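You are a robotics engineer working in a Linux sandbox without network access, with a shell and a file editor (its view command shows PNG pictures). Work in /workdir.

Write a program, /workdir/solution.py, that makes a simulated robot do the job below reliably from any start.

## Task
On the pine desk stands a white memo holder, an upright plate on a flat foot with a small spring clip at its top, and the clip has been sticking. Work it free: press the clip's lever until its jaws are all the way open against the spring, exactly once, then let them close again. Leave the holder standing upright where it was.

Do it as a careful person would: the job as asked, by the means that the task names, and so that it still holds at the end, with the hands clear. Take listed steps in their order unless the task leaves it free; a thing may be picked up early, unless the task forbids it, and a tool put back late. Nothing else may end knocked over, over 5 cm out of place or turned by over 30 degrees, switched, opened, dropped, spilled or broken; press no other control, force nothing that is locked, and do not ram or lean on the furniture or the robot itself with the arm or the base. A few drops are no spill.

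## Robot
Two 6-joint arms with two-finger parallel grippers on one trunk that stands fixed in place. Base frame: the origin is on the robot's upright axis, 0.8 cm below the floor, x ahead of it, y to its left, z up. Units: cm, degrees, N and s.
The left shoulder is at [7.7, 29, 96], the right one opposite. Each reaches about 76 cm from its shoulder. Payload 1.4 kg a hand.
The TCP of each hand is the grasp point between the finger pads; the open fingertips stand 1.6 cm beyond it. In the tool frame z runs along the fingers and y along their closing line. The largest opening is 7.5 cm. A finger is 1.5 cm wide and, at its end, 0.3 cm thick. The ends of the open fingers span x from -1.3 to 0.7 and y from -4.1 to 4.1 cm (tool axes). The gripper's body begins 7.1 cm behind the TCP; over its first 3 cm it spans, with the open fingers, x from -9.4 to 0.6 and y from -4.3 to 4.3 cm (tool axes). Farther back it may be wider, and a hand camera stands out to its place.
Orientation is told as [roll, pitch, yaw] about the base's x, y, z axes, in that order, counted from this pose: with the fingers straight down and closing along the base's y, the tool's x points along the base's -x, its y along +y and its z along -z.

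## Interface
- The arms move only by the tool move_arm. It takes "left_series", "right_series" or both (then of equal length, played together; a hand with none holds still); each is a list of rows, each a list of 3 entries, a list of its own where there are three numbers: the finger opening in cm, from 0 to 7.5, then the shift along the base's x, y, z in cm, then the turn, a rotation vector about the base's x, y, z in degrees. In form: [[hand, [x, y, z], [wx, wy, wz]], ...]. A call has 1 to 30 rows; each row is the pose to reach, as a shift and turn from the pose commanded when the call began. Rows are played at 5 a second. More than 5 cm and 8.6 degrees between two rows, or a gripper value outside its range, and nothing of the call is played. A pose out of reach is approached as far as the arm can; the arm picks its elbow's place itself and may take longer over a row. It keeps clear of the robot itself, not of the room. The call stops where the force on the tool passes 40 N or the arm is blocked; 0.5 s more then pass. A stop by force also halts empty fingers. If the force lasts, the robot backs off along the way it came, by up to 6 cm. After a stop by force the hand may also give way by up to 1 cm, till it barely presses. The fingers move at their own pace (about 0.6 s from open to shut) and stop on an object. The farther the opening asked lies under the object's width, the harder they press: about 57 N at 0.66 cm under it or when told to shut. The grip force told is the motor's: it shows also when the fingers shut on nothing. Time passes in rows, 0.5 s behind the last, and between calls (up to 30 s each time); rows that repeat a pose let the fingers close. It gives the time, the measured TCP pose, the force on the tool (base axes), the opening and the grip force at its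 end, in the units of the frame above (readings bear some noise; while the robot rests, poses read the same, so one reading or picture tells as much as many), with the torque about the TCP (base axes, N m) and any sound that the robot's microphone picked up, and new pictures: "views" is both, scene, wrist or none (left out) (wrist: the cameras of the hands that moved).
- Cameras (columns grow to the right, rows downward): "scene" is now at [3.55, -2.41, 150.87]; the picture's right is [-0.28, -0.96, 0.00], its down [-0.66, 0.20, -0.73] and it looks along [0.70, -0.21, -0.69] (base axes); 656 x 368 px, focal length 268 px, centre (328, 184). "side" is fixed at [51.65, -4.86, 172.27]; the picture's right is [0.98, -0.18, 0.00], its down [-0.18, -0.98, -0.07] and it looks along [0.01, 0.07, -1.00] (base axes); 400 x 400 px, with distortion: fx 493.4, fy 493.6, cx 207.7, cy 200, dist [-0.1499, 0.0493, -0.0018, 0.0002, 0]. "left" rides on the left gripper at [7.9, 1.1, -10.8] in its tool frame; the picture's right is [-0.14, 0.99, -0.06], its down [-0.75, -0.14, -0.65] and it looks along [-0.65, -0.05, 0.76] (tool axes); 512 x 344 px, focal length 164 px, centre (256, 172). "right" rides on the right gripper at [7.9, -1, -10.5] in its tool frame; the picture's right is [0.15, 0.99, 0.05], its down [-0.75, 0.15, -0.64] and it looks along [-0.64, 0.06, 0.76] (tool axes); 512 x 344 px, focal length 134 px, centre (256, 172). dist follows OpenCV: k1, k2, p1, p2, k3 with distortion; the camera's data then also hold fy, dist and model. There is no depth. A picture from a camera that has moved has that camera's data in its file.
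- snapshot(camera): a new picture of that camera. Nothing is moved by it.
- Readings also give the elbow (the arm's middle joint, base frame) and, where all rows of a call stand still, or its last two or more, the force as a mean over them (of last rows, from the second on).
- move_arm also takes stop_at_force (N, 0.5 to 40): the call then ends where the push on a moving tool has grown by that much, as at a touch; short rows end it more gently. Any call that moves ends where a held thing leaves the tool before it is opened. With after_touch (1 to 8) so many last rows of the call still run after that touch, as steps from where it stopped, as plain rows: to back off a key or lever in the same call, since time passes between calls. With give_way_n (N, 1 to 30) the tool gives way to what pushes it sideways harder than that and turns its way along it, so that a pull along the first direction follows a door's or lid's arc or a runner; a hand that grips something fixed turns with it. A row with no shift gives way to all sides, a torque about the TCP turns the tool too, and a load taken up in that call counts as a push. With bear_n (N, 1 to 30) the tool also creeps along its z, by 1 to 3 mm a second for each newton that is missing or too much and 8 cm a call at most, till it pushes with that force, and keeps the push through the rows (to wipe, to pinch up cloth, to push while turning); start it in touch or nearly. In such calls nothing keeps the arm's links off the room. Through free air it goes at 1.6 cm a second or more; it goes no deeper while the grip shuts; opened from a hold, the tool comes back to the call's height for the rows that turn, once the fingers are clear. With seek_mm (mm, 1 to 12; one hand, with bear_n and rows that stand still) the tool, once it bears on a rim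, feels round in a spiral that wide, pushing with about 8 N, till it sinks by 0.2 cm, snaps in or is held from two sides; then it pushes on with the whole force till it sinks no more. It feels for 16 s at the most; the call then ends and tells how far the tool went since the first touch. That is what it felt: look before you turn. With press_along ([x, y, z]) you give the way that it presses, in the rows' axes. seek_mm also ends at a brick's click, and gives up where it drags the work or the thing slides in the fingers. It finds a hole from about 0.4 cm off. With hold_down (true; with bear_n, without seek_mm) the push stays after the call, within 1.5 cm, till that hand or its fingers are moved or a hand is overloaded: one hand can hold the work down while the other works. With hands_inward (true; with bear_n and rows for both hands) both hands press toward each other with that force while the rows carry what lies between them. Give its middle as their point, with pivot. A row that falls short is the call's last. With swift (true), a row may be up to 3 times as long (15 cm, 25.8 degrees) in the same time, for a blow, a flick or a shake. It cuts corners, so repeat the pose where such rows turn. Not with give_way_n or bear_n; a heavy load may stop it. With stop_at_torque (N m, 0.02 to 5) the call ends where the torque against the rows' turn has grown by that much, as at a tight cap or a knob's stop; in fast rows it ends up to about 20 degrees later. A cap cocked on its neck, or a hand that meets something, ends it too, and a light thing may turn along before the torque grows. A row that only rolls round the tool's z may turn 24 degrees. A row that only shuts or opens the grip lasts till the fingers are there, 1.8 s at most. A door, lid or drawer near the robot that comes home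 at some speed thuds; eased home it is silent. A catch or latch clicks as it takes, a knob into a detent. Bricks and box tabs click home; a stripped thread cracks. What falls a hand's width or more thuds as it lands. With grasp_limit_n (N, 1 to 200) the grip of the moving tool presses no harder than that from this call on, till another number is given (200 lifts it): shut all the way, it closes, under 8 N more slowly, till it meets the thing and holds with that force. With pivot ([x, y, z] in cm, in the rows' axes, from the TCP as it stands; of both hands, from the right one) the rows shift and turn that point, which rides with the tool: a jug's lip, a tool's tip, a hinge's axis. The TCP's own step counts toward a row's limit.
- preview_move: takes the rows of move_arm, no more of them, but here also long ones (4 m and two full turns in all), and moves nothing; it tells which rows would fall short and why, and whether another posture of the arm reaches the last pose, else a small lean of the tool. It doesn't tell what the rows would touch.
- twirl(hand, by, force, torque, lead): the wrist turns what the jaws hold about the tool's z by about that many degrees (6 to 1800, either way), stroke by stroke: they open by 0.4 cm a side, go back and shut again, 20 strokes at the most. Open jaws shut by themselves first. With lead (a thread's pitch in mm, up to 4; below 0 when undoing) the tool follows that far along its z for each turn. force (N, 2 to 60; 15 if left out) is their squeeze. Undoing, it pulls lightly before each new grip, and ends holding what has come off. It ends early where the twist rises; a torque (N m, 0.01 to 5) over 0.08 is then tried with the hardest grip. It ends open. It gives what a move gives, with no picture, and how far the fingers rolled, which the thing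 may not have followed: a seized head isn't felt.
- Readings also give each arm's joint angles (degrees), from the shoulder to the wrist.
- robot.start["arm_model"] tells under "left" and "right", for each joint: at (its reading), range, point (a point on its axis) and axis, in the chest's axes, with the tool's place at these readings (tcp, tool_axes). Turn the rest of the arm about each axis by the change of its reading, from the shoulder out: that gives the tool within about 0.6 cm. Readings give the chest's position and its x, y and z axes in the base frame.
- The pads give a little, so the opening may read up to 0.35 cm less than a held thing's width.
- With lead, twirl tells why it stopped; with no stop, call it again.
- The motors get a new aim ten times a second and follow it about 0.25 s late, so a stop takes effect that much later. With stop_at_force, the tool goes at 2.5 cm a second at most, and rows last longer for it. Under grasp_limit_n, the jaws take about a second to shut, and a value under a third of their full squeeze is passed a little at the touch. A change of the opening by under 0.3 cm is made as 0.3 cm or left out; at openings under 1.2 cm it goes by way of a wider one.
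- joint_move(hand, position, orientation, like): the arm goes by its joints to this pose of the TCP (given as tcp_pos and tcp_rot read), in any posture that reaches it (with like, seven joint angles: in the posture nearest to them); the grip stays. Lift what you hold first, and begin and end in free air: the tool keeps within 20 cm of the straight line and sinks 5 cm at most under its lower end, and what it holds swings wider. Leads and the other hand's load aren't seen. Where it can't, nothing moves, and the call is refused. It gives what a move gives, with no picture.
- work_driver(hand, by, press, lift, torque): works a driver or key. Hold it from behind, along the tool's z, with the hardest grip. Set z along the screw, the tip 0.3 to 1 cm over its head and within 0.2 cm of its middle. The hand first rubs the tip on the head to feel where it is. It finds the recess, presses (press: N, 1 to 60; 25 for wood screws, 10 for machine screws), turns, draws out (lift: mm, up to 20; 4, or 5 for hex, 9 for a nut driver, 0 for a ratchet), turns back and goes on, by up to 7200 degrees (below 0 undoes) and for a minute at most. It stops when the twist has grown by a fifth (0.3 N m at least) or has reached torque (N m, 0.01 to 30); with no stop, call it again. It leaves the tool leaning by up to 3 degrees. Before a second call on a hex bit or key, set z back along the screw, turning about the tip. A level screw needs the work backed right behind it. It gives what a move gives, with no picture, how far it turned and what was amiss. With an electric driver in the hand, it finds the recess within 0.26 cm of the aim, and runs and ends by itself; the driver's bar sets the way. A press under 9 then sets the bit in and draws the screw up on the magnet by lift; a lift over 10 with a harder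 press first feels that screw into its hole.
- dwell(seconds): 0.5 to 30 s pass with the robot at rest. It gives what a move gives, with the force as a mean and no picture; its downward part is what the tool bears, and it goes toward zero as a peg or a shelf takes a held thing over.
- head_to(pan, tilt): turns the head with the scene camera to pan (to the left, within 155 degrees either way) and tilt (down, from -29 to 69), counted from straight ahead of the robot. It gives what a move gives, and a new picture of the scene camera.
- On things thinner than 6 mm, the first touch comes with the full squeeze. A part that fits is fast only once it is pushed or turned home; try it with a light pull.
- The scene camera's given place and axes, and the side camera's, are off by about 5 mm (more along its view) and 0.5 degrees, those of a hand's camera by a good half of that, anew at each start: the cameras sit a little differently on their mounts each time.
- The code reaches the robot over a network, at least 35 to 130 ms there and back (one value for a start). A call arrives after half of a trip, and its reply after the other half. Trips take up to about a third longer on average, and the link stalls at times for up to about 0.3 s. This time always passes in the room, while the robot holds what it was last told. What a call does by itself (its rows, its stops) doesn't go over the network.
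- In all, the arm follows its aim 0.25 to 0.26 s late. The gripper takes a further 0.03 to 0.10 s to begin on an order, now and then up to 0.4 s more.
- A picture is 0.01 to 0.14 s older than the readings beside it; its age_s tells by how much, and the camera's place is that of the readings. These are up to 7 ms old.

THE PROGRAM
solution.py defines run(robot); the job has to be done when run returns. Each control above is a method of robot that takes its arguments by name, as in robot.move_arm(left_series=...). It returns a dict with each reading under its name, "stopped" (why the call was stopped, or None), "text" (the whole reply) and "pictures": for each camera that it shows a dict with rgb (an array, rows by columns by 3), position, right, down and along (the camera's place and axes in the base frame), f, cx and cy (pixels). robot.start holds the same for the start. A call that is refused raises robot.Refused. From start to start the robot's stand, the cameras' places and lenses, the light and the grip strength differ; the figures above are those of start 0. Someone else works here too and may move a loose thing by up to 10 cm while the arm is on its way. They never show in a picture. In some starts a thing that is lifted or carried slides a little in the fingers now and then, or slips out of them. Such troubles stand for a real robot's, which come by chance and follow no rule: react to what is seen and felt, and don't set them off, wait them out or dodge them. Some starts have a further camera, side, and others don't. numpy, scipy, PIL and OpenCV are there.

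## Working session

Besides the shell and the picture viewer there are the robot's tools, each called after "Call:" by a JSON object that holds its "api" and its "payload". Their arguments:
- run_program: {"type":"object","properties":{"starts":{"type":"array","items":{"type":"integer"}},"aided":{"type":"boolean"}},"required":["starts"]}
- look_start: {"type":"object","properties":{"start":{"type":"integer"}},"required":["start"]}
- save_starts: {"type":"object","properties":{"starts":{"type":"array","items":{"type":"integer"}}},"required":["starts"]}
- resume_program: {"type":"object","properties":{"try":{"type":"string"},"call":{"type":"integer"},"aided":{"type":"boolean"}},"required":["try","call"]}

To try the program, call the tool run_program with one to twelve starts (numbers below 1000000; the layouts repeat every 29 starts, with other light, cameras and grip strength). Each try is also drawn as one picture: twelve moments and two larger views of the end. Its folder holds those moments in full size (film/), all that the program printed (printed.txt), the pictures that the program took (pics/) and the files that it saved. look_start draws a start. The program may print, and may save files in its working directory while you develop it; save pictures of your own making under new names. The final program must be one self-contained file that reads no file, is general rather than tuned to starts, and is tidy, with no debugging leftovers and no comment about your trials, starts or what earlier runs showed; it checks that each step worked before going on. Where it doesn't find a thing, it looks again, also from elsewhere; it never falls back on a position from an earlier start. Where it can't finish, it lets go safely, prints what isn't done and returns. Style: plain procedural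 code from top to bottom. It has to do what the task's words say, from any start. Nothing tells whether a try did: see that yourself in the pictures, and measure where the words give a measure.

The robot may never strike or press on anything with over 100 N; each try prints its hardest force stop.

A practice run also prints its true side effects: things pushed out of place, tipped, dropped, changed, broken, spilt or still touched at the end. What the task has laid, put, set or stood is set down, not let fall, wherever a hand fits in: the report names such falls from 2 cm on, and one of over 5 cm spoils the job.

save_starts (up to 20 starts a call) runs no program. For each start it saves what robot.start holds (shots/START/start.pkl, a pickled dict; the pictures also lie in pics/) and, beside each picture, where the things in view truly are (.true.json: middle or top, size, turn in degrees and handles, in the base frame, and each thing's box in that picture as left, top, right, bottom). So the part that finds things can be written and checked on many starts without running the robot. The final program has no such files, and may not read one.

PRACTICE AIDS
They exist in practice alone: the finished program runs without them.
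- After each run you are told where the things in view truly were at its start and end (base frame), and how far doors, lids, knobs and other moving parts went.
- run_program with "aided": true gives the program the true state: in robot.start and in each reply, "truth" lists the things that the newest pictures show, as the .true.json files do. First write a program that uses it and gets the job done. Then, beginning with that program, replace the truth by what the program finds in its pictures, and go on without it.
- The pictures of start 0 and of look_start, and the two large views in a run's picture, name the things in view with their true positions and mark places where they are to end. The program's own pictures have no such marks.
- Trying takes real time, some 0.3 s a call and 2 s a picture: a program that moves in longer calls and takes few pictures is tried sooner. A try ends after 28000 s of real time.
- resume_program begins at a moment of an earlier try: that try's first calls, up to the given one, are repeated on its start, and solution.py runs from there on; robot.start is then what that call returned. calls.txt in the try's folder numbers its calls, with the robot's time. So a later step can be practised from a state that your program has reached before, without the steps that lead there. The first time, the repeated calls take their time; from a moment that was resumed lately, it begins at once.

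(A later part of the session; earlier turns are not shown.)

```bash
cd /workdir/dev && cat vision.py
```

```text
# ---------------------------------------------------------------- seeing the holder

BOX_EDGES = [(a, (a + 1) % 3, (a + 2) % 3, s, t) for a in range(3) for s in (-1, 1) for t in (-1, 1)]
BOX_CORNERS = np.array(list(itertools.product((-1, 1), repeat=3)))
DIRECTIONS = 16


def white_parts():
    """The foot and the plate, each as its middle, its axes and its half sizes in the holder's frame."""
    return [(np.array([0.0, 0.0, 0.15]), np.eye(3), np.array([HALF_WIDTH, 2.51, 0.15])),
            (np.array([0.0, -1.02, 7.19]), turn([1, 0, 0], -LEAN), np.array([HALF_WIDTH, 0.18, 6.96]))]


def lever_part():
    axes = turn([1, 0, 0], LEAN)
    return PIVOT + 0.55 * axes[:, 2], axes, np.array([1.8, 0.06, 2.05])


def project(picture, points):
    local = (points - picture["position"]) @ np.array([picture["right"], picture["down"], picture["along"]]).T
    return picture["f"] * local[..., :2] / np.maximum(local[..., 2:], 0.1) + [picture["cx"], picture["cy"]]


def on_level(picture, pixel, height):
    """The point at this height that a pixel shows."""
    across = (pixel - np.array([picture["cx"], picture["cy"]])) / picture["f"]
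    ray = picture["along"] + across @ np.array([picture["right"], picture["down"]])
    return picture["position"] + ray * (height - picture["position"][2]) / ray[2]


def placed(holder, points):
    return holder["foot"] + holder["scale"] * points @ holder["axes"].T


def in_line_with(part, eye, points):
    middle, axes, half = part
    origin, rays = (eye - middle) @ axes, (points - eye) @ axes + 1e-9
    near, far = (-half - origin) / rays, (half - origin) / rays
    return np.minimum(near, far).max(axis=1) < np.maximum(near, far).min(axis=1)


def outline(picture, holder, parts, covers, spacing):
    """Points on the visible rim of the parts: in the holder's frame, in the picture, and their outward normals."""
    eye = (picture["position"] - holder["foot"]) @ holder["axes"] / holder["scale"]
    found = []
    for part in parts:
        middle, axes, half = part
        seen_from, rim = (eye - middle) @ axes, []
        for a, b, c, s, t in BOX_EDGES:
            if (s * seen_from[b] > half[b]) != (t * seen_from[c] > half[c]):
                count = max(1, round(2 * half[a] / spacing))
                edge = np.zeros((count, 3, 3))
                edge[:, :2, a] = ((np.arange(count) + 0.5) / count * 2 - 1)[:, None] * half[a] + [0, 0.05]
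                edge[:, :2, b], edge[:, :2, c] = s * half[b], t * half[c]
                rim.append(edge)
        rim = middle + np.concatenate(rim) @ axes.T
        for other in parts + covers:
            if other is not part:
                rim = rim[~in_line_with(other, eye, rim[:, 0])]
        found.append(rim)
    rim = np.concatenate(found)
    pixels = project(picture, placed(holder, rim))
    normals = (pixels[:, 1] - pixels[:, 0])[:, ::-1] * [1, -1]
    lengths = np.linalg.norm(normals, axis=1) + 1e-9
    normals *= (np.sign(((pixels[:, 0] - pixels[:, 2]) * normals).sum(axis=1)) / lengths)[:, None]
    keep = lengths > 0.25 * np.median(lengths)
    return rim[keep, 0], pixels[keep, 0], normals[keep]


def sample(image, pixels):
    flat = pixels.reshape(-1, pixels.shape[-2], 2).astype(np.float32)
    values = cv2.remap(image, flat[..., 0], flat[..., 1], cv2.INTER_LINEAR, borderMode=cv2.BORDER_CONSTANT)
    return values.reshape(pixels.shape[:-1] + image.shape[2:])


def prepare(picture, hidden=()):
    """Adds maps to a picture: its balanced colours, how white each pixel is, and where the view is free."""
    view = dict(picture, position=np.array(picture["position"], float))
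    rgb = cv2.GaussianBlur(picture["rgb"].astype(np.float32), (0, 0), 0.6) + 4
    light = rgb.mean(axis=2)
    pale = (light > np.percentile(light, 55)) & (np.ptp(rgb, axis=2) < 0.3 * light)
    rgb = rgb / np.median(rgb[pale] if pale.sum() > 100 else rgb.reshape(-1, 3), axis=0)
    light = rgb.mean(axis=2)
    view["colour"] = np.log(rgb + 0.1)
    view["white"] = np.clip((0.42 - np.ptp(rgb, axis=2) / light) / 0.2, 0, 1) * np.clip((light - 0.3) / 0.2, 0, 1)
    view["pale"] = np.clip((0.7 - np.ptp(rgb, axis=2) / light) / 0.56, 0, 1) * np.clip((light - 0.25) / 0.2, 0, 1)
    free = np.pad(np.ones(np.array(light.shape) - 4, np.uint8), 2)
    for points in hidden:
        cv2.fillConvexPoly(free, cv2.convexHull(np.round(project(view, points)).astype(np.int32)), 0)
    view["free"] = cv2.erode(free, np.ones((5, 5))).astype(np.float32)
    return view


def edge_strength(inner, outer):
    step = np.linalg.norm(inner - outer, axis=-1)
    return step / (step + 0.2)


def rim_maps(view):
    """For each outward direction, how much each pixel looks like the rim of a white thing."""
    grid = np.dstack(np.meshgrid(np.arange(view["white"].shape[1]), np.arange(view["white"].shape[0])))
    maps = []
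    for angle in np.arange(DIRECTIONS) * 2 * np.pi / DIRECTIONS:
        normal = 1.1 * np.array([np.cos(angle), np.sin(angle)])
        strength = edge_strength(sample(view["colour"], grid - normal), sample(view["colour"], grid + normal))
        maps.append((strength, sample(view["white"], grid - normal)))
    return [(0.25 + view["free"] * ((strength - 0.5 * maps[(i + DIRECTIONS // 4) % DIRECTIONS][0]) * white - 0.25))
            for i, (strength, white) in enumerate(maps)]


def search(view, guesses, radius, spacing):
    """Slides the outline of each guess over the picture; gives the best score and the holder at that place."""
    if "rims" not in view:
        view["rims"] = rim_maps(view)
    margin = radius + 60
    rims = [np.pad(cv2.GaussianBlur(rim, (0, 0), 0.8), margin, constant_values=0.2) for rim in view["rims"]]
    highest = np.array(view["white"].shape[::-1]) + 2 * margin - 2 * radius - 1
    best, size = (-1.0, None), 2 * radius + 1
    for guess in guesses:
        _, pixels, normals = outline(view, guess, white_parts(), [lever_part()], spacing)
        corners = np.clip(np.round(pixels).astype(int) + margin - radius, 0, highest)
        kinds = np.round(np.arctan2(normals[:, 1], normals[:, 0]) * DIRECTIONS / (2 * np.pi)).astype(int) % DIRECTIONS
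        scores = sum(rims[kind][y:y + size, x:x + size] for kind, (x, y) in zip(kinds, corners)) / len(kinds)
        if scores.max() > best[0]:
            best = scores.max(), guess, np.array(np.unravel_index(scores.argmax(), scores.shape))[::-1] - radius
    score, guess, shift = best
    depth = (on_holder(guess, MIDDLE) - view["position"]) @ view["along"]
    return score, dict(guess, foot=guess["foot"] + shift @ np.array([view["right"], view["down"]]) * depth / view["f"])


def varied(holder, change):
    """The holder shifted (cm) and turned about its middle (degrees) by six numbers."""
    rot = rotation(change[3:])
    middle = on_holder(holder, MIDDLE)
    return dict(holder, foot=middle + rot @ (holder["foot"] - middle) + change[:3], axes=rot @ holder["axes"])


def difference(start, end):
    """The six numbers by which one pose of the holder is varied into another."""
    return np.r_[on_holder(end, MIDDLE) - on_holder(start, MIDDLE), turn_between(start["axes"], end["axes"])]


def find_edges(view, pixels, normals, reach):
    """How far along its normal each rim point's edge lies, and how clear that edge is."""
    offsets = np.arange(-reach - 1, reach + 1.01, 0.25)
    line = pixels[:, None] + offsets[:, None] * normals[:, None]
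    colour = sum(sample(view["colour"], line + side * normals[:, None, ::-1] * [1, -1]) for side in (-1, 0, 1)) / 3
    steps = np.linalg.norm(colour[:, 6:] - colour[:, :-6], axis=2)
    middle = steps[:, 1:-1]
    peaks = (middle >= steps[:, :-2]) & (middle > steps[:, 2:])
    merit = peaks * middle / (middle + 0.1) * (sample(view["free"], line[:, 4:-4]) > 0.5)
    merit *= sample(view["white"], line[:, 4:-4] - 1.5 * normals[:, None])
    best = (merit * np.exp(-0.5 * (offsets[4:-4] / reach) ** 2)).argmax(axis=1)
    rows = np.arange(len(pixels))
    before, at, after = steps[rows, best], steps[rows, best + 1], steps[rows, best + 2]
    fine = np.clip((after - before) / (2 * (2 * at - before - after) + 1e-6), -0.5, 0.5)
    return offsets[4:-4][best] + 0.25 * fine, merit[rows, best]


def refine(view, holder, expected, spreads, spacing=0.4):
    """Fits the outline to the picture's edges, within the spreads of what is expected; gives the share that fits."""
    change = difference(expected, holder)
    for reach in (4, 4, 3, 3, 2, 2, 1.5, 1.5, 1.5):
        holder = varied(expected, change)
        points, pixels, normals = outline(view, holder, white_parts(), [lever_part()], spacing)
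        offsets, merit = find_edges(view, pixels, normals, reach)
        slopes = np.array([((project(view, placed(varied(expected, change + 0.01 * nudge), points)) - pixels) * normals)
                           .sum(axis=1) / 0.01 for nudge in np.diag(spreads)]).T
        step = np.zeros(6)
        for _ in range(3):
            weights = merit ** 2 / (1 + ((offsets - slopes @ step) / (0.35 * reach)) ** 2) ** 2
            step = np.linalg.solve(slopes.T @ (weights[:, None] * slopes) + np.eye(6),
                                   slopes.T @ (weights * offsets) - change / spreads)
        change = change + step * spreads
    visible = sample(view["free"], pixels[None])[0] > 0.5
    fitting = (np.abs(offsets) < 0.8) & (merit > 0.3)
    return fitting[visible].sum() / max(visible.sum(), 30), varied(expected, change)


def hand_shapes(rig, hand):
    """The corners of the two fingers and of the gripper's body, in the base frame."""
    position, rot = tool_pose(rig, hand)
    gap = rig["reply"][hand + "_grip_width"] / 2
    finger = np.array([[x, gap + y, z] for x, z, thickness in
                       ((0.4, 1.7, 0.35), (-0.9, 1.7, 0.35), (1.0, -3.5, 2.2), (1.0, -6.5, 2.6), (-6.5, -6.5, 2.6))
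                       for y in (0, thickness)])
    body = np.array([[x, y, z] for x in (-9.4, 1.0) for y in (-4.6, 4.6) for z in (-6.5, -12.0)])
    return [position + shape @ rot.T for shape in (finger, finger * [1, -1, 1], body)]


def standing(foot, yaw, scale):
    return {"foot": np.array(foot, float), "axes": turn(UP, yaw), "scale": scale}


def silhouette(view, holder, corner, size):
    """The holder's white shape in a square of the picture, and the zone that takes in a margin around it."""
    image = np.zeros((4 * size, 4 * size), np.uint8)
    for middle, axes, half in white_parts():
        pixels = 4 * (project(view, placed(holder, middle + (BOX_CORNERS * half) @ axes.T)) - corner) + 1.5
        cv2.fillConvexPoly(image, cv2.convexHull(np.round(16 * pixels).astype(np.int32)), 255, shift=4)
    shape = cv2.resize(image, (size, size), interpolation=cv2.INTER_AREA).astype(np.float32) / 255
    return cv2.GaussianBlur(shape, (0, 0), 0.9), cv2.dilate(shape, np.ones((9, 9), np.uint8))


def find_on_desk(picture):
    """Looks for the holder's white shape all over the desk; gives how well it matches (up to 1) and the holder."""
    view, size, radius = prepare(picture), 80, 20
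    pale = np.pad(view["pale"], size + radius)
    limit = np.array(view["pale"].shape[::-1])

    def square(holder):
        middle = np.clip(np.round(project(view, on_holder(holder, MIDDLE))).astype(int), 0, limit)
        return middle - size // 2

    candidates = []
    for x, y, yaw in itertools.product(range(48, 89, 10), range(-30, 31, 10), range(-130, 51, 10)):
        holder = standing([x, y, DESK_HEIGHT], yaw, 1.0)
        corner = square(holder)
        shape, zone = silhouette(view, holder, corner, size)
        left, top = corner + size
        window = pale[top:top + size + 2 * radius, left:left + size + 2 * radius]
        misfit = cv2.matchTemplate(window, shape, cv2.TM_SQDIFF, mask=zone) / max((shape ** 2).sum(), 1.0)
        shift = np.array(cv2.minMaxLoc(misfit)[2]) - radius
        foot = on_level(view, project(view, holder["foot"]) + shift, DESK_HEIGHT)
        candidates.append((misfit.min() + (shape.sum() < 20), *foot[:2], yaw))

    def mismatch(numbers, corner):
        shape, zone = silhouette(view, standing([*numbers[:2], DESK_HEIGHT], *numbers[2:]), corner, size)
        left, top = corner + size + radius
        misfit = (zone * (pale[top:top + size, left:left + size] - shape) ** 2).sum()
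        return misfit / max((shape ** 2).sum(), 1.0) + 2 * (numbers[3] - 1) ** 2

    fits = []
    for _, x, y, yaw in sorted(candidates)[:8]:
        first = np.array([x, y, yaw, 1.0])
        fits.append(minimize(mismatch, first, (square(standing([x, y, DESK_HEIGHT], yaw, 1.0)),), method="Nelder-Mead",
                             options={"initial_simplex": first + np.vstack([np.zeros(4), np.diag([0.7, 0.7, 6, 0.04])]),
                                      "xatol": 0.05, "fatol": 1e-3}))
    best = min(fits, key=lambda fit: fit.fun)
    return 1 - best.fun, standing([*best.x[:2], DESK_HEIGHT], *best.x[2:])


def find_near(view, expected, shift, twist):
    """Fits the holder in a picture of a hand's camera, given how far off (cm, degrees) it may be from the expected."""
    sight = on_holder(expected, MIDDLE) - view["position"]
    distance = np.linalg.norm(sight)
    spreads = np.array([shift, shift, shift, 0.6 * twist, 0.6 * twist, twist])
    guesses = [varied(expected, np.r_[unit(sight) * deeper, unit(sight) * roll + UP * yaw])
               for deeper in np.linspace(-1.5, 1.5, 7) * shift for roll in np.linspace(-1.2, 1.2, 5) * twist
               for yaw in np.linspace(-1.5, 1.5, 5) * twist]
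    _, rough = search(view, guesses, int(3 + 2.5 * shift * view["f"] / distance), 0.8)
    return refine(view, rough, expected, spreads)


def finger_offset(shots):
    """How far the fingers show from where the camera's data put them (tool axes), from shots of them open and shut."""
    z = np.arange(-5.6, 1.0, 0.2)
    half = np.interp(z, [-5.8, -3.1, -1.9, -0.6, 1.0], [1.85, 0.95, 0.57, 0.4, 0.2])
    best = np.zeros(3)
    for span in (1.0, 0.15):
        offsets = best + np.array(list(itertools.product(np.linspace(-span, span, 21), repeat=3)))
        scores = -0.1 * (offsets ** 2).sum(axis=1)
        for picture, (position, rot), opening in shots:
            rims = np.array([np.vstack([np.column_stack([0.85 - 0.12 * z, side * (opening / 2 + half + margin), z])
                                        for side in (-1, 1)]) for margin in (-0.12, 0.12)])
            pixels = project(picture, position + (rims[:, None] + offsets[:, None]) @ rot.T)
            inner, outer = sample(np.log(picture["rgb"].astype(np.float32).mean(axis=2) + 10), pixels)
            scores += np.tanh((outer - inner) / 0.5).clip(-0.2).mean(axis=1)
        best = offsets[np.argmax(scores)]
    return best


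def lever_looks(view, holder):
    """The colours over the place of the shut lever, below the point where it is pressed."""
    middle, axes, _ = lever_part()
    points = middle + np.array(list(itertools.product(np.linspace(-2.2, 2.2, 23), [0], np.linspace(-2.4, 0.8, 17)))) @ axes.T
    return sample(view["colour"], project(view, placed(holder, points))[None])
```

```bash
cd /workdir/dev && cat main.py devlog.py
```

```text
# ---------------------------------------------------------------- the job

READY = np.array([0.0, -18, 122, 32, 76, -14])
BEARING = 2.5
PRESS_FORCES = (1, 3, 5, 7, 10, 13, 16, 19, 22, 25, 28)


def reach(rig, hand, position, rot, guess=None):
    for first in (measured(rig, hand) if guess is None else guess, None):
        angles = inverse(rig, hand, position, rot, first, tolerance=1.0)
        if angles is not None:
            return angles
    raise Failed("a pose of the " + hand + " hand is out of reach")


def snapshot(rig, camera):
    return rig["robot"].snapshot(camera=camera)["pictures"][camera]


def survey(rig):
    """Takes both hands out of the way and finds the holder with the head's camera."""
    move(rig, {hand: [READY] for hand in SIDE}, step=3.8)
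    match, holder = find_on_desk(snapshot(rig, "scene"))
    for pan, tilt in ((0, 48), (-20, 45), (20, 45), (0, 33)):
        if match > 0.86:
            break
        picture = rig["robot"].head_to(pan=pan, tilt=tilt)["pictures"]["scene"]
        match, holder = max((match, holder), find_on_desk(picture), key=lambda found: found[0])
    if match < 0.75:
        raise Failed("no upright holder is in sight")
    return holder


def see(rig, hand, expected, shift=0.6, twist=2.0):
    """The holder as this hand's camera shows it, in the frame of this arm's readings."""
    view = rig["view"] = prepare(snapshot(rig, hand), hand_shapes(rig, hand))
    share, holder = find_near(view, expected, shift, twist)
    if share < 0.7:
        wider = find_near(view, expected, 1.5 * shift, 2 * twist)
        share, holder = wider if wider[0] > share + 0.1 else (share, holder)
    if share < 0.5:
        raise Failed("the " + hand + " hand does not see the holder where it should be")
    return holder


def take_hold(rig, holder):
    """Grips the plate by its edge, beside the clip."""
    hand, _, _ = choose_grip(rig, holder, [rig["holding"]] if rig["home"] else SIDE)
    rig["holding"], rig["grip"][hand] = hand, 7.5
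    move(rig, {hand: [look_pose(rig, holder, hand)]})
    holder = see(rig, hand, holder, 2.2, 5)
    _, grip, skew = choose_grip(rig, holder, [hand])
    rig["at plate"] = True
    move(rig, {hand: [standoff(rig, holder, hand, grip, skew, 8, 7), standoff(rig, holder, hand, grip, skew, 6, 2.5)]})
    holder = see(rig, hand, holder, 1.2, 3)
    _, grip, skew = choose_grip(rig, holder, [hand])
    for _ in range(4):
        if inverse(rig, hand, *skewed_grip_pose(holder, hand, grip, skew), tolerance=0.2) is None:
            _, grip, skew = choose_grip(rig, holder, [hand])
        go_to(rig, hand, reach(rig, hand, *skewed_grip_pose(holder, hand, grip, skew)))
        holder = see(rig, hand, holder)
        miss = np.linalg.norm(skewed_grip_pose(holder, hand, grip, skew)[0] - tool_pose(rig, hand)[0])
        if miss < 0.4:
            break
    if miss > 0.7:
        raise Failed("the fingers did not get to the plate's edge")
    rig["home"], rig["astray"] = rig["home"] or holder, True
    rig["lag"] = rig["aim"][hand] - measured(rig, hand)
    set_grip(rig, hand, 2.0)
    set_grip(rig, hand, 0.0)
    rig["held"] = turned(holder, skew, grip_pose(holder, hand, grip)[0]), tool_pose(rig, hand)
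    check_hold(rig)
    return holder, grip


def held_holder(rig):
    """Where the holder is now, going by the hand that holds it."""
    holder, (before, rot_before) = rig["held"]
    now, rot_now = tool_pose(rig, rig["holding"])
    rot = rot_now @ rot_before.T
    return dict(holder, foot=now + rot @ (holder["foot"] - before), axes=rot @ holder["axes"])


def check_hold(rig):
    """Feels that the plate is between the fingers, and sees how it sits there."""
    hand = rig["holding"]
    for _ in range(3):
        if 0.1 < rig["reply"][hand + "_grip_width"] < 0.7:
            rig["held"] = see(rig, hand, held_holder(rig), twist=3), tool_pose(rig, hand)
            return
        TRACE(rig, "width", rig["reply"][hand + "_grip_width"])
        set_grip(rig, hand, 0.0)
    rig["held"] = None
    raise Failed("the plate is not flat between the fingers")


def carrying_pose(rig, target, share=1.0):
    """The pose of the holding hand when it has brought the holder this share of the way to the target."""
    holder, (position, rot) = held_holder(rig), tool_pose(rig, rig["holding"])
    part = rotation(share * turn_between(holder["axes"], target["axes"]))
    return holder["foot"] + share * (target["foot"] - holder["foot"]) + part @ (position - holder["foot"]), part @ rot


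def slide(rig, target, lead):
    """Slides the held holder over the desk, bearing lightly on it; gives by how much the joints fell short."""
    hand, route = rig["holding"], []
    angles, twist = measured(rig, hand), np.linalg.norm(difference(held_holder(rig), target)[3:])
    for share in np.linspace(0, 1, 2 + int(twist / 5))[1:]:
        position, rot = carrying_pose(rig, target, share)
        angles = reach(rig, hand, position, rot, angles)
        route.append(angles + lead + yield_under(rig, hand, angles, position, -BEARING * UP))
    move(rig, {hand: route}, step=1.5)
    check_hold(rig)
    return angles - measured(rig, hand)


def pressing_angles(rig, hand, holder, slant, advance):
    position, rot = press_pose(holder, hand, slant, advance)
    return reach(rig, hand, position - rot @ rig["finger offset"], rot)


def tip_on_lever(rig, hand, holder):
    """How far the fingertip is beside and above the point to be pressed, and how far it has turned the lever."""
    position, rot = tool_pose(rig, hand)
    tip = (position + rot @ (TIP + rig["finger offset"]) - holder["foot"]) @ holder["axes"] / holder["scale"]
    aside, deeper, above = tip - PRESS_POINT
    arm = (PRESS_POINT - PIVOT)[2]
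    return aside, above, LEAN + np.degrees(np.arctan2(deeper - arm * np.tan(np.radians(LEAN)), arm + above))


def hands_fit(rig, aims):
    """Whether the robot lets its two hands aim this close to each other."""
    series = {hand + "_series": rows_to(rig, hand, np.linspace(rig["aim"][hand], aim, 4)[1:]) for hand, aim in aims.items()}
    return "other arm" not in rig["robot"].preview_move(**series)["text"]


def bring_finger(rig, hand, slant):
    """Brings the shut fingers of the free hand in front of the lever, and learns where its camera shows them."""
    holder, shots = held_holder(rig), []
    for opening in (7.5, 0.0):
        set_grip(rig, hand, opening)
        shots.append((snapshot(rig, hand), tool_pose(rig, hand), opening))
    position, rot = press_pose(standing(holder["foot"], yaw_of(holder), holder["scale"]), hand, slant, -7)
    high = reach(rig, hand, position + 5 * UP - 3 * rot[:, 2], rot)
    rig["way back"] = [{hand: READY}, {hand: high}]
    rig["grip"][hand] = 7.5
    move(rig, {hand: [high]})
    shots.append((snapshot(rig, hand), tool_pose(rig, hand), 7.5))
    set_grip(rig, hand, 0.0)
    move(rig, {hand: [reach(rig, hand, position + UP, rot)]})
    rig["way back"].append({hand: rig["aim"][hand]})
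    holder = see(rig, hand, holder, 2.2, 5)
    rig["finger offset"] = finger_offset(shots + [(rig["view"], tool_pose(rig, hand), 0.0)])
    while slant > 5 and inverse(rig, hand, *press_pose(holder, hand, slant, 1.2), measured(rig, hand)) is None:
        slant -= 2
    TRACE(rig, "finger", rig["finger offset"].round(1), slant)
    go_to(rig, hand, pressing_angles(rig, hand, holder, slant, -3.0), tolerance=0.6)
    return see(rig, hand, holder), slant


def press(rig, hand, holder, slant, trim):
    """Pushes the lever harder and harder while the other hand pushes back, until the lever yields no more.

    Ends early if the fingertip is off its point, and then gives the way by which it is off."""
    holding = rig["holding"]
    rest, anchor, held = rig["aim"][holding], measured(rig, holding), held_holder(rig)
    touching, through = [pressing_angles(rig, hand, turned(holder, 0, shift=trim), slant, advance) for advance in (0, 1)]
    lead = slack(rig, hand, through - measured(rig, hand))
    move(rig, {hand: [measured(rig, hand) + lead]}, rest=0)
    push, resist, opened = press_line(holder), -heading(held["axes"][:, 1], 0), []
    for force in PRESS_FORCES:
        angles = touching + min(force / 10, 1) * (through - touching)
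        aims = {holding: rest + yield_under(rig, holding, anchor, on_holder(held, PRESS_POINT), force * resist),
                hand: angles + lead + yield_under(rig, hand, angles, on_holder(holder, PRESS_POINT), force * push)}
        if force > 10 and not hands_fit(rig, aims):
            TRACE(rig, "guard", force)
            break
        rig["pressed"] |= force > 10
        move(rig, {name: [aim] for name, aim in aims.items()}, step=0.35, rest=3)
        holder = see(rig, hand, holder)
        aside, above, angle = tip_on_lever(rig, hand, holder)
        TRACE(rig, force, (aside, above, angle))
        opened.append(angle)
        margin = 0.0 if force < 5 else 0.4
        if abs(above) > 0.38 + margin or abs(aside) > 0.9 + 2 * margin or angle - opened[0] > 40:
            return holder["axes"] @ [aside, 0, above]
        rig["pressed"] |= angle - opened[0] > 18
        rig["wide open"] = len(opened) > 2 and angle - opened[0] > 15 and angle - opened[-3] < 3
        rig["open looks"] = lever_looks(rig["view"], holder)
        if rig["wide open"] and force >= 19:
            break
    return np.zeros(3)


def work_lever(rig, slant):
    """Presses the lever once; a touch that lands badly is taken back before the jaws have opened."""
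    hand, trim = OTHER[rig["holding"]], np.zeros(3)
    holder, slant = bring_finger(rig, hand, slant)
    for _ in range(6):
        go_to(rig, hand, pressing_angles(rig, hand, holder, slant, -1.4))
        holder = see(rig, hand, holder)
        shut_looks = lever_looks(rig["view"], holder)
        rig["way back"].append(dict(rig["aim"]))
        go_to(rig, hand, pressing_angles(rig, hand, holder, slant, -0.6))
        trim = trim - 0.5 * press(rig, hand, see(rig, hand, holder), slant, trim)
        retrace(rig, keep=3)
        holder = see(rig, hand, holder, 1.0, 3)
        if rig["pressed"]:
            looks = lever_looks(rig["view"], holder)
            TRACE(rig, "shut", np.abs(looks - shut_looks).mean().round(3), np.abs(looks - rig["open looks"]).mean().round(3))
            rig["shut again"] = np.abs(looks - shut_looks).mean() < np.abs(looks - rig["open looks"]).mean()
            return
    raise Failed("the fingertip did not stay on the lever")


def retrace(rig, keep=0):
    """Eases off the lever and takes the pressing hand back the way it came."""
    while len(rig["way back"]) > keep:
        aims = rig["way back"].pop()
        move(rig, {hand: [aim] for hand, aim in aims.items()}, step=0.4 if len(aims) == 2 else 3.0)


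def set_back(rig):
    """Slides the holder back to where it stood, turned as little from it as the arm's reach allows."""
    hand, lead = rig["holding"], rig["lag"]
    check_hold(rig)
    for skew in range(0, 61, 2):
        target = turned(rig["home"], SIDE[hand] * skew, shift=np.array([-max(0, skew - 16) / 6, 0, 0]))
        if inverse(rig, hand, *carrying_pose(rig, target), measured(rig, hand), tolerance=0.2) is not None:
            break
    for _ in range(3):
        miss = difference(held_holder(rig), target)
        if np.linalg.norm(miss[:3]) < 0.6 and np.linalg.norm(miss[3:]) < 4:
            break
        lead = lead + 0.7 * slide(rig, target, lead)


def let_go(rig):
    """Opens the fingers little by little, and sees whether the holder stands where it stood."""
    hand, expected, rig["held"] = rig["holding"], rig["held"] and held_holder(rig), None
    for opening in (1.5, 2.5, 4.0, 7.5):
        if opening > rig["grip"][hand]:
            set_grip(rig, hand, opening)
    if expected:
        miss = difference(rig["home"], see(rig, hand, expected, twist=3))
        TRACE(rig, "miss", miss.round(1)[[0, 1, 2, 5]])
        rig["astray"] = np.linalg.norm(miss[:3]) > 2.5 or np.linalg.norm(miss[3:]) > 26


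def draw_off(rig):
    """Draws the open hand off the plate."""
    hand, rig["at plate"] = rig["holding"], False
    (position, rot), route = tool_pose(rig, hand), []
    for back, up in ((4, 2), (8, 7)):
        place = position - back * heading(rot[:, 2], 0) + up * UP
        options = [inverse(rig, hand, place, turn(UP, SIDE[hand] * extra) @ rot, measured(rig, hand), tolerance=0.5)
                   for extra in range(0, 31, 3)]
        route += [angles for angles in options if angles is not None][:1]
    move(rig, {hand: route + [READY]}, step=2.5)


def hold_and_press(rig, holder):
    holder, grip = take_hold(rig, holder)
    if not rig["pressed"]:
        place, slant, info = work_place(rig, holder, rig["holding"], grip)
        TRACE(rig, "plan", rig["holding"], grip[0], *info)
        slide(rig, place, rig["lag"])
        work_lever(rig, slant)


def attempt(step, rig, *arguments):
    try:
        return step(rig, *arguments)
    except (Failed, rig["robot"].Refused) as trouble:
        print("Trouble:", trouble)


def run(robot):
    rig = make_rig(robot)
    rig.update({"home": None, "held": None, "holding": None, "at plate": False, "astray": False, "way back": [],
                "pressed": False, "wide open": False, "shut again": False})
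    first = holder = attempt(survey, rig)
    for _ in range(4):
        if holder is None or rig["pressed"] and not rig["astray"]:
            break
        attempt(hold_and_press, rig, holder)
        while rig["way back"]:
            attempt(retrace, rig)
        if rig["held"]:
            attempt(set_back, rig)
        if rig["at plate"]:
            attempt(let_go, rig)
            attempt(draw_off, rig)
        holder = attempt(survey, rig)
    TRACE(rig, "end", difference(first, holder).round(1)[[0, 1, 5]])
    checks = {"the lever was not pressed": rig["pressed"],
              "the jaws were not seen all the way open": rig["wide open"],
              "the jaws were not seen shut again": rig["shut again"],
              "the holder was not seen standing where it stood": holder and not rig["astray"]}
    missing = [text for text, passed in checks.items() if not passed]
    print("Not done: " + "; ".join(missing) if missing else "Done.")


import pickle
LOG=[]; OUT=[]
def _thing(r,name):
    for t in r.get('truth',[]) or []:
        if t['name']==name: return t
class _Spy:
    def __init__(s,robot): s._r=robot; s.start=robot.start; s.Refused=robot.Refused; s.snap={}; s.n=0
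    def __getattr__(s,name):
        f=getattr(s._r,name)
        def g(**kw):
            r=f(**kw); s.n+=1
            if name in('snapshot','head_to'): s.snap=r
            if name=='move_arm':
                if 'heard' in r['text'].lower(): OUT.append('<'+r['text'].split('heard:')[-1].strip()[:20]+'>')
                LOG.append(dict(tag='move',n=s.n,aim=dict(_RIG[0]['aim']),last={k:v for k,v in r.items() if k not in('pictures','truth')}))
            return r
        return g
_RIG=[None]
_make=make_rig
def make_rig(robot): _RIG[0]=_make(robot); return _RIG[0]
def _entry(tag,**kw):
    rig=_RIG[0]; s=rig['robot'].snap
    LOG.append(dict(tag=tag,n=rig['robot'].n,pictures=s.get('pictures'),truth=s.get('truth'),last={k:v for k,v in rig['reply'].items() if k!='pictures'},aim=dict(rig['aim']),**kw))
_near=find_near
def find_near(view,expected,shift,twist):
    share,h=_near(view,expected,shift,twist); _entry('near',share=share,holder=h,expected=expected,prior=(shift,twist)); return share,h
_desk=find_on_desk
def find_on_desk(p):
    m,h=_desk(p); _entry('desk',share=m,holder=h); return m,h
def TRACE(rig,*a):
    LOG.append(dict(tag='trace',a=a,n=rig['robot'].n))
    if isinstance(a[0],str): OUT.append('['+' '.join(map(str,a))+']')
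    else:
        j=_thing(rig['robot'].snap,'memo holder jaw'); OUT.append(f"{a[0]}:{j['now'] if j else None}/{a[1][2]:.1f}/{a[1][1]:.1f}")
_run=run
def run(robot):
    try: _run(_Spy(robot))
    finally:
        print(' '.join(OUT),'min share',round(min([e['share'] for e in LOG if e['tag']=='near'] or [0]),2)); pickle.dump(LOG,open('log.pkl','wb'))
```

Call:
{"api": "run_program", "payload": {"starts": [27,30,5,54,26], "aided": true}}

```text
start 27: the program ran to its end; ended at 116 s after 71 calls; force stops 0; side effects: none; picture: runs/021_start27/film.png
truly, at the start (base frame, cm): memo holder jaw middle [72.1, -2.4, 88.9], turned to -0.0 degrees (shut 0.0, open 25.0); blue phone stand back rest middle [60.4, -31.0, 79.8], turned to 27.0 degrees (shut 10.0, open 84.0); blue phone stand middle [60.4, -31.0, 75.7], turned 168.0 degrees
truly, at the end (base frame, cm): memo holder jaw middle [71.7, -2.9, 88.9], turned to -0.0 degrees (shut 0.0, open 25.0); blue phone stand back rest middle [60.4, -31.0, 79.8], turned to 27.0 degrees (shut 10.0, open 84.0); blue phone stand middle [60.4, -31.0, 75.7], turned 168.0 degrees; mouse left button middle [59.2, -45.6, 78.1], slid to -0.0 (shut 0.0, open 0.2); mouse middle [56.8, -47.5, 77.2], turned -74.0 degrees; mouse pad middle [55.9, -47.4, 75.3], turned -99.0 degrees; mouse right button middle [59.8, -47.8, 78.1], slid to -0.0 (shut 0.0, open 0.2); address book middle [37.5, -54.9, 75.7], turned -134.0 degrees; answering machine page key middle [66.3, -40.6, 78.6], slid to -0.0 (shut 0.0, open 0.2); answering machine erase key middle [68.5, -39.3, 78.6], slid to -0.0 (shut 0.0, open 0.2); pine desk right first drawer middle [40.5, -39.2, 64.0], slid to 0.0 (shut 0.0, open 40.0); answering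 machine play key middle [70.7, -37.9, 78.6], slid to -0.0 (shut 0.0, open 0.2); cordless phone middle [71.7, -44.6, 84.1], turned -149.0 degrees; keyboard number pad three key middle [71.7, -29.6, 77.1], slid to -0.0 (shut 0.0, open 0.3); keyboard number pad two key middle [73.1, -28.3, 77.1], slid to -0.0 (shut 0.0, open 0.3); keyboard number pad six key middle [72.9, -31.0, 77.1], slid to -0.0 (shut 0.0, open 0.3)
truly, parts that move: memo holder jaw turns from 0 (shut) to 25 (open) degrees: -0 at the start, -0 to 25 on the way, -0 at the end; blue phone stand back rest turns from 10 (shut) to 84 (open) degrees: 27 at the start, 27 to 27 on the way, 27 at the end; mouse left button slides from 0 (shut) to 2 (open) mm: -0 at the start, -0 to -0 on the way, -0 at the end; mouse right button slides from 0 (shut) to 2 (open) mm: -0 at the start, -0 to -0 on the way, -0 at the end; answering machine page key slides from 0 (shut) to 2 (open) mm: -0 at the start, -0 to -0 on the way, -0 at the end; pine desk right first drawer slides from 0 (shut) to 400 (open) mm: 0 at the start, 0 to 0 on the way, 0 at the end; answering machine erase key slides from 0 (shut) to 2 (open) mm: -0 at the start, -0 to -0 on the way, -0 at the end; answering machine play key slides from 0 (shut) to 2 (open) mm: -0 at the start, -0 to -0 on the way, -0 at the end
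Done.
[plan left 25.0 -70 4 30 20.3] [finger [-0.2 -0.   0.6] 30] 1:-0.0/1.5/-0.2 3:5.9/5.7/-0.2 5:11.0/11.2/-0.4 7:17.2/15.9/-0.4 <thud> 10:24.1/19.4/-0.4 13:25.0/20.4/-0.4 16:25.0/21.1/-0.4 19:25.0/22.0/-0.4 [shut 0.061 0.186] [miss [-0.2 -0.2 -0.  -1.5]] [end [-0.4 -0.4 -1.7]] min share 0.73

start 30: the program ran to its end; ended at 108 s after 66 calls; force stops 0; side effects: none; picture: runs/021_start30/film.png
truly, at the start (base frame, cm): memo holder jaw middle [69.0, 1.2, 89.5], turned to -0.0 degrees (shut 0.0, open 25.0); blue phone stand back rest middle [59.7, -26.7, 79.9], turned to 27.0 degrees (shut 10.0, open 84.0)
truly, at the end (base frame, cm): memo holder jaw middle [69.3, 1.6, 89.5], turned to -0.0 degrees (shut 0.0, open 25.0); blue phone stand back rest middle [59.7, -26.7, 79.9], turned to 27.0 degrees (shut 10.0, open 84.0); mouse middle [53.5, -40.9, 77.1], turned -109.0 degrees; mouse left button middle [56.5, -40.8, 78.1], slid to -0.0 (shut 0.0, open 0.2); mouse pad middle [52.7, -40.2, 75.2], turned -134.0 degrees; mouse right button middle [55.8, -42.9, 78.1], slid to -0.0 (shut 0.0, open 0.2); blue phone stand middle [59.8, -26.7, 75.7], turned -131.0 degrees; address book middle [39.5, -52.4, 75.6], turned -129.0 degrees; answering machine page key middle [66.8, -35.7, 78.5], slid to -0.0 (shut 0.0, open 0.2); pine desk right first drawer middle [41.0, -36.5, 63.9], slid to 0.0 (shut 0.0, open 40.0); answering machine erase key middle [68.9, -34.2, 78.5], slid to -0.0 (shut 0.0, open 0.2); answering machine play key middle [71.0, -32.6, 78.5], slid to -0.0 (shut 0.0, open 0.2); cordless phone middle [72.6, -39.2, 84.0], turned -144.0 degrees; keyboard number pad three key middle [71.3, -24.2, 77.0], slid to -0.0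 (shut 0.0, open 0.3); keyboard number pad six key middle [72.6, -25.5, 77.0], slid to -0.0 (shut 0.0, open 0.3); answering machine middle [71.0, -37.1, 78.0], turned -144.0 degrees
truly, parts that move: memo holder jaw turns from 0 (shut) to 25 (open) degrees: -0 at the start, -0 to 25 on the way, -0 at the end; blue phone stand back rest turns from 10 (shut) to 84 (open) degrees: 27 at the start, 27 to 27 on the way, 27 at the end; mouse left button slides from 0 (shut) to 2 (open) mm: -0 at the start, -0 to -0 on the way, -0 at the end; mouse right button slides from 0 (shut) to 2 (open) mm: -0 at the start, -0 to -0 on the way, -0 at the end; answering machine page key slides from 0 (shut) to 2 (open) mm: -0 at the start, -0 to -0 on the way, -0 at the end; pine desk right first drawer slides from 0 (shut) to 400 (open) mm: 0 at the start, 0 to 0 on the way, 0 at the end; answering machine erase key slides from 0 (shut) to 2 (open) mm: -0 at the start, -0 to -0 on the way, -0 at the end; answering machine play key slides from 0 (shut) to 2 (open) mm: -0 at the start, -0 to -0 on the way, -0 at the end
Done.
[plan left 25.0 -65 0 30 20.0] [finger [-0.6 -0.2  0.5] 30] 1:-0.0/0.1/0.0 3:1.9/3.2/-0.0 5:9.0/9.9/-0.0 7:13.2/14.0/-0.1 10:23.1/24.1/-0.1 <thud> 13:25.0/24.8/-0.2 16:25.0/25.2/-0.2 19:25.0/24.8/-0.1 [shut 0.089 0.264] [miss [ 0.3  0.1 -0.1 -2. ]] [end [ 0.2  0.5 -2.7]] min share 0.7

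start 5: the program ran to its end; ended at 126 s after 80 calls; force stops 0; side effects: none; picture: runs/021_start5/film.png
truly, at the start (base frame, cm): memo holder jaw middle [68.7, -3.9, 88.7], turned to -0.0 degrees (shut 0.0, open 25.0); blue phone stand back rest middle [59.5, -32.7, 80.3], turned to 27.0 degrees (shut 10.0, open 84.0); blue phone stand middle [59.5, -32.7, 76.3], turned -134.0 degrees; memo holder middle [68.5, -3.0, 82.1], turned 11.0 degrees; mouse middle [52.1, -45.0, 77.7], turned -111.0 degrees; mouse pad middle [51.4, -44.2, 75.8], turned -136.0 degrees
truly, at the end (base frame, cm): memo holder jaw middle [69.0, -4.1, 88.7], turned to -0.0 degrees (shut 0.0, open 25.0); blue phone stand back rest middle [59.5, -32.7, 80.3], turned to 27.0 degrees (shut 10.0, open 84.0); mouse middle [52.1, -45.0, 77.7], turned -111.0 degrees; blue phone stand middle [59.5, -32.7, 76.3], turned -134.0 degrees; mouse left button middle [55.1, -44.9, 78.6], slid to -0.0 (shut 0.0, open 0.2); mouse pad middle [51.4, -44.2, 75.8], turned -136.0 degrees; mouse right button middle [54.3, -47.0, 78.6], slid to -0.0 (shut 0.0, open 0.2); answering machine page key middle [65.6, -40.2, 79.1], slid to -0.0 (shut 0.0, open 0.2); address book middle [37.7, -55.9, 76.2], turned -131.0 degrees; answering machine erase key middle [67.8, -38.8, 79.1], slid to -0.0 (shut 0.0, open 0.2); pine desk right first drawer middle [39.8, -40.1, 64.5], slid to 0.0 (shut 0.0, open 40.0); keyboard number pad three key middle [70.5, -28.9, 77.6], slid to -0.0 (shut 0.0, open 0.3); answering machine play key middle [70.0, -37.3, 79.1], slid to -0.0 (shut 0.0, open 0.2); cordless phone middle [71.3, -43.9, 84.6], turned -146.0 degrees; keyboard number pad two key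 middle [71.9, -27.6, 77.6], slid to -0.0 (shut 0.0, open 0.3); keyboard number pad zero key middle [71.9, -24.9, 77.6], slid to -0.0 (shut 0.0, open 0.3)
truly, parts that move: memo holder jaw turns from 0 (shut) to 25 (open) degrees: -0 at the start, -0 to 25 on the way, -0 at the end; blue phone stand back rest turns from 10 (shut) to 84 (open) degrees: 27 at the start, 27 to 27 on the way, 27 at the end; pine desk right first drawer slides from 0 (shut) to 400 (open) mm: 0 at the start, 0 to 0 on the way, 0 at the end; keyboard number pad three key slides from 0 (shut) to 3 (open) mm: -0 at the start, -0 to -0 on the way, -0 at the end; answering machine play key slides from 0 (shut) to 2 (open) mm: -0 at the start, -0 to -0 on the way, -0 at the end; keyboard number pad two key slides from 0 (shut) to 3 (open) mm: -0 at the start, -0 to -0 on the way, -0 at the end; keyboard number pad six key slides from 0 (shut) to 3 (open) mm: -0 at the start, -0 to -0 on the way, -0 at the end; keyboard number pad zero key slides from 0 (shut) to 3 (open) mm: -0 at the start, -0 to -0 on the way, -0 at the end
Done.
[plan left 25.0 -70 2 30 19.9] [finger [-0.1 -0.1 -0.3] 30] 1:-0.0/4.9/-0.5 1:-0.0/2.9/0.0 3:3.5/8.9/-0.0 5:9.7/13.7/0.2 7:16.3/21.1/-0.1 <thud> 10:23.9/29.6/-0.2 13:25.0/31.5/-0.3 16:25.0/30.7/-0.3 19:25.0/27.7/-0.2 [shut 0.053 0.333] [miss [ 0.2 -0.2 -0.  -1.4]] [end [ 0.3 -0.2 -1.7]] min share 0.76

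start 54: the program ran to its end; ended at 110 s after 71 calls; force stops 0; side effects: none; picture: runs/021_start54/film.png
truly, at the start (base frame, cm): memo holder jaw middle [69.9, -9.1, 88.7], turned to -0.0 degrees (shut 0.0, open 25.0); blue phone stand back rest middle [58.2, -38.4, 80.0], turned to 27.0 degrees (shut 10.0, open 84.0); mouse middle [45.7, -48.1, 77.3], turned -135.0 degrees; mouse pad middle [45.3, -47.2, 75.4], turned -160.0 degrees; mouse left button middle [48.5, -49.3, 78.2], slid to -0.0 (shut 0.0, open 0.2); blue phone stand middle [58.3, -38.5, 75.9], turned -143.0 degrees; mouse right button middle [46.9, -50.9, 78.2], slid to -0.0 (shut 0.0, open 0.2); pine desk right first drawer middle [37.4, -43.9, 64.2], slid to 0.0 (shut 0.0, open 40.0); memo holder middle [70.3, -8.3, 81.9], turned -27.0 degrees; answering machine page key middle [63.1, -46.1, 78.7], slid to -0.0 (shut 0.0, open 0.2); keyboard number pad zero key middle [70.6, -31.3, 77.2], slid to -0.0 (shut 0.0, open 0.3); address book middle [34.0, -59.5, 75.8], turned -136.0 degrees
truly, at the end (base frame, cm): memo holder jaw middle [70.2, -8.8, 88.7], turned to -0.0 degrees (shut 0.0, open 25.0); blue phone stand back rest middle [58.2, -38.4, 80.0], turned to 27.0 degrees (shut 10.0, open 84.0); mouse middle [45.7, -48.1, 77.3], turned -135.0 degrees; mouse pad middle [45.3, -47.2, 75.4], turned -160.0 degrees; mouse left button middle [48.5, -49.3, 78.2], slid to -0.0 (shut 0.0, open 0.2); blue phone stand middle [58.3, -38.5, 75.9], turned -143.0 degrees; mouse right button middle [46.9, -50.9, 78.2], slid to -0.0 (shut 0.0, open 0.2); answering machine page key middle [63.1, -46.1, 78.7], slid to -0.0 (shut 0.0, open 0.2); answering machine erase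 key middle [65.4, -44.8, 78.7], slid to -0.0 (shut 0.0, open 0.2); keyboard number pad three key middle [68.9, -35.2, 77.2], slid to -0.0 (shut 0.0, open 0.3); cordless phone end key middle [66.9, -49.8, 86.0], slid to -0.0 (shut 0.0, open 0.1); keyboard number pad zero key middle [70.6, -31.3, 77.2], slid to -0.0 (shut 0.0, open 0.3); cordless phone three key middle [66.6, -49.9, 84.0], slid to -0.0 (shut 0.0, open 0.1); answering machine play key middle [67.6, -43.6, 78.7], slid to -0.0 (shut 0.0, open 0.2); cordless phone call key middle [68.8, -48.7, 86.0], slid to -0.0 (shut 0.0, open 0.1); keyboard number pad two key middle [70.3, -34.0, 77.2], slid to -0.0 (shut 0.0, open 0.3)
truly, parts that move: memo holder jaw turns from 0 (shut) to 25 (open) degrees: -0 at the start, -0 to 25 on the way, -0 at the end; blue phone stand back rest turns from 10 (shut) to 84 (open) degrees: 27 at the start, 27 to 27 on the way, 27 at the end; mouse left button slides from 0 (shut) to 2 (open) mm: -0 at the start, -0 to -0 on the way, -0 at the end; mouse right button slides from 0 (shut) to 2 (open) mm: -0 at the start, -0 to -0 on the way, -0 at the end; pine desk right first drawer slides from 0 (shut) to 400 (open) mm: 0 at the start, 0 to 0 on the way, 0 at the end; answering machine page key slides from 0 (shut) to 2 (open) mm: -0 at the start, -0 to -0 on the way, -0 at the end; keyboard number pad zero key slides from 0 (shut) to 3 (open) mm: -0 at the start, -0 to -0 on the way, -0 at the end; answering machine erase key slides from 0 (shut) to 2 (open) mm: -0 at the start, -0 to -0 on the way, -0 at the end
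Done.
[plan left 25.0 -35 4 30 19.2] [finger [-0.2  0.2  0.6] 30] 1:0.5/1.3/0.1 3:4.0/5.2/0.3 5:10.5/16.1/0.1 7:16.7/22.8/0.2 10:23.5/32.2/-0.1 <thud> 13:25.0/32.2/-0.1 16:25.0/32.2/-0.2 19:25.0/32.1/-0.1 [shut 0.121 0.194] [miss [ 1.1 -0.1 -0.3 -3. ]] [end [ 0.3  0.3 -1.6]] min share 0.74

start 26: the program ran to its end; ended at 106 s after 71 calls; force stops 0; side effects: none; picture: runs/021_start26/film.png
truly, at the start (base frame, cm): memo holder jaw middle [72.9, -4.4, 89.8], turned to -0.0 degrees (shut 0.0, open 25.0); blue phone stand back rest middle [63.1, -32.7, 80.9], turned to 27.0 degrees (shut 10.0, open 84.0); mouse middle [50.6, -44.3, 78.0], turned -113.0 degrees; mouse pad middle [49.9, -43.5, 76.1], turned -138.0 degrees; mouse left button middle [53.6, -44.4, 79.0], slid to -0.0 (shut 0.0, open 0.2)
truly, at the end (base frame, cm): memo holder jaw middle [72.7, -3.7, 89.8], turned to -0.0 degrees (shut 0.0, open 25.0); mouse middle [50.6, -44.3, 78.0], turned -113.0 degrees; mouse left button middle [53.6, -44.4, 79.0], slid to -0.0 (shut 0.0, open 0.2); mouse pad middle [49.9, -43.5, 76.1], turned -138.0 degrees; blue phone stand back rest middle [63.1, -32.7, 80.9], turned to 27.0 degrees (shut 10.0, open 84.0); mouse right button middle [52.8, -46.4, 79.0], slid to -0.0 (shut 0.0, open 0.2); blue phone stand middle [63.1, -32.7, 76.6], turned -141.0 degrees; address book middle [39.2, -55.7, 76.5], turned -134.0 degrees; pine desk right first drawer middle [42.0, -39.9, 64.9], slid to 0.0 (shut 0.0, open 40.0); answering machine page key middle [67.8, -41.3, 79.4], slid to -0.0 (shut 0.0, open 0.2); cordless phone end key middle [71.7, -44.9, 86.7], slid to -0.0 (shut 0.0, open 0.1); answering machine erase key middle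 [70.1, -40.0, 79.4], slid to -0.0 (shut 0.0, open 0.2); cordless phone call key middle [73.6, -43.7, 86.7], slid to -0.0 (shut 0.0, open 0.1); answering machine play key middle [72.3, -38.6, 79.4], slid to -0.0 (shut 0.0, open 0.2); keyboard number pad three key middle [73.2, -30.2, 77.9], slid to -0.0 (shut 0.0, open 0.3); cordless phone middle [73.3, -45.3, 84.9], turned -149.0 degrees
truly, parts that move: memo holder jaw turns from 0 (shut) to 25 (open) degrees: -0 at the start, -0 to 25 on the way, -0 at the end; blue phone stand back rest turns from 10 (shut) to 84 (open) degrees: 27 at the start, 27 to 27 on the way, 27 at the end; mouse left button slides from 0 (shut) to 2 (open) mm: -0 at the start, -0 to -0 on the way, -0 at the end; mouse right button slides from 0 (shut) to 2 (open) mm: -0 at the start, -0 to -0 on the way, -0 at the end; pine desk right first drawer slides from 0 (shut) to 400 (open) mm: 0 at the start, 0 to 0 on the way, 0 at the end; answering machine page key slides from 0 (shut) to 2 (open) mm: -0 at the start, -0 to -0 on the way, -0 at the end; answering machine erase key slides from 0 (shut) to 2 (open) mm: -0 at the start, -0 to -0 on the way, -0 at the end; answering machine play key slides from 0 (shut) to 2 (open) mm: -0 at the start, -0 to -0 on the way, -0 at the end
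Done.
[plan left 25.0 -35 4 30 19.6] [finger [-0.1  0.   0.3] 30] 1:-0.0/0.4/0.2 3:4.3/4.7/0.0 5:10.2/12.4/0.0 7:15.8/18.0/0.0 <thud> 10:25.0/26.3/0.2 13:25.0/26.9/0.2 16:25.0/27.4/0.2 19:25.0/28.5/0.1 [shut 0.094 0.179] [miss [ 0.2  0.1 -0.1 -1. ]] [end [-0.1  0.7 -1. ]] min share 0.48
```

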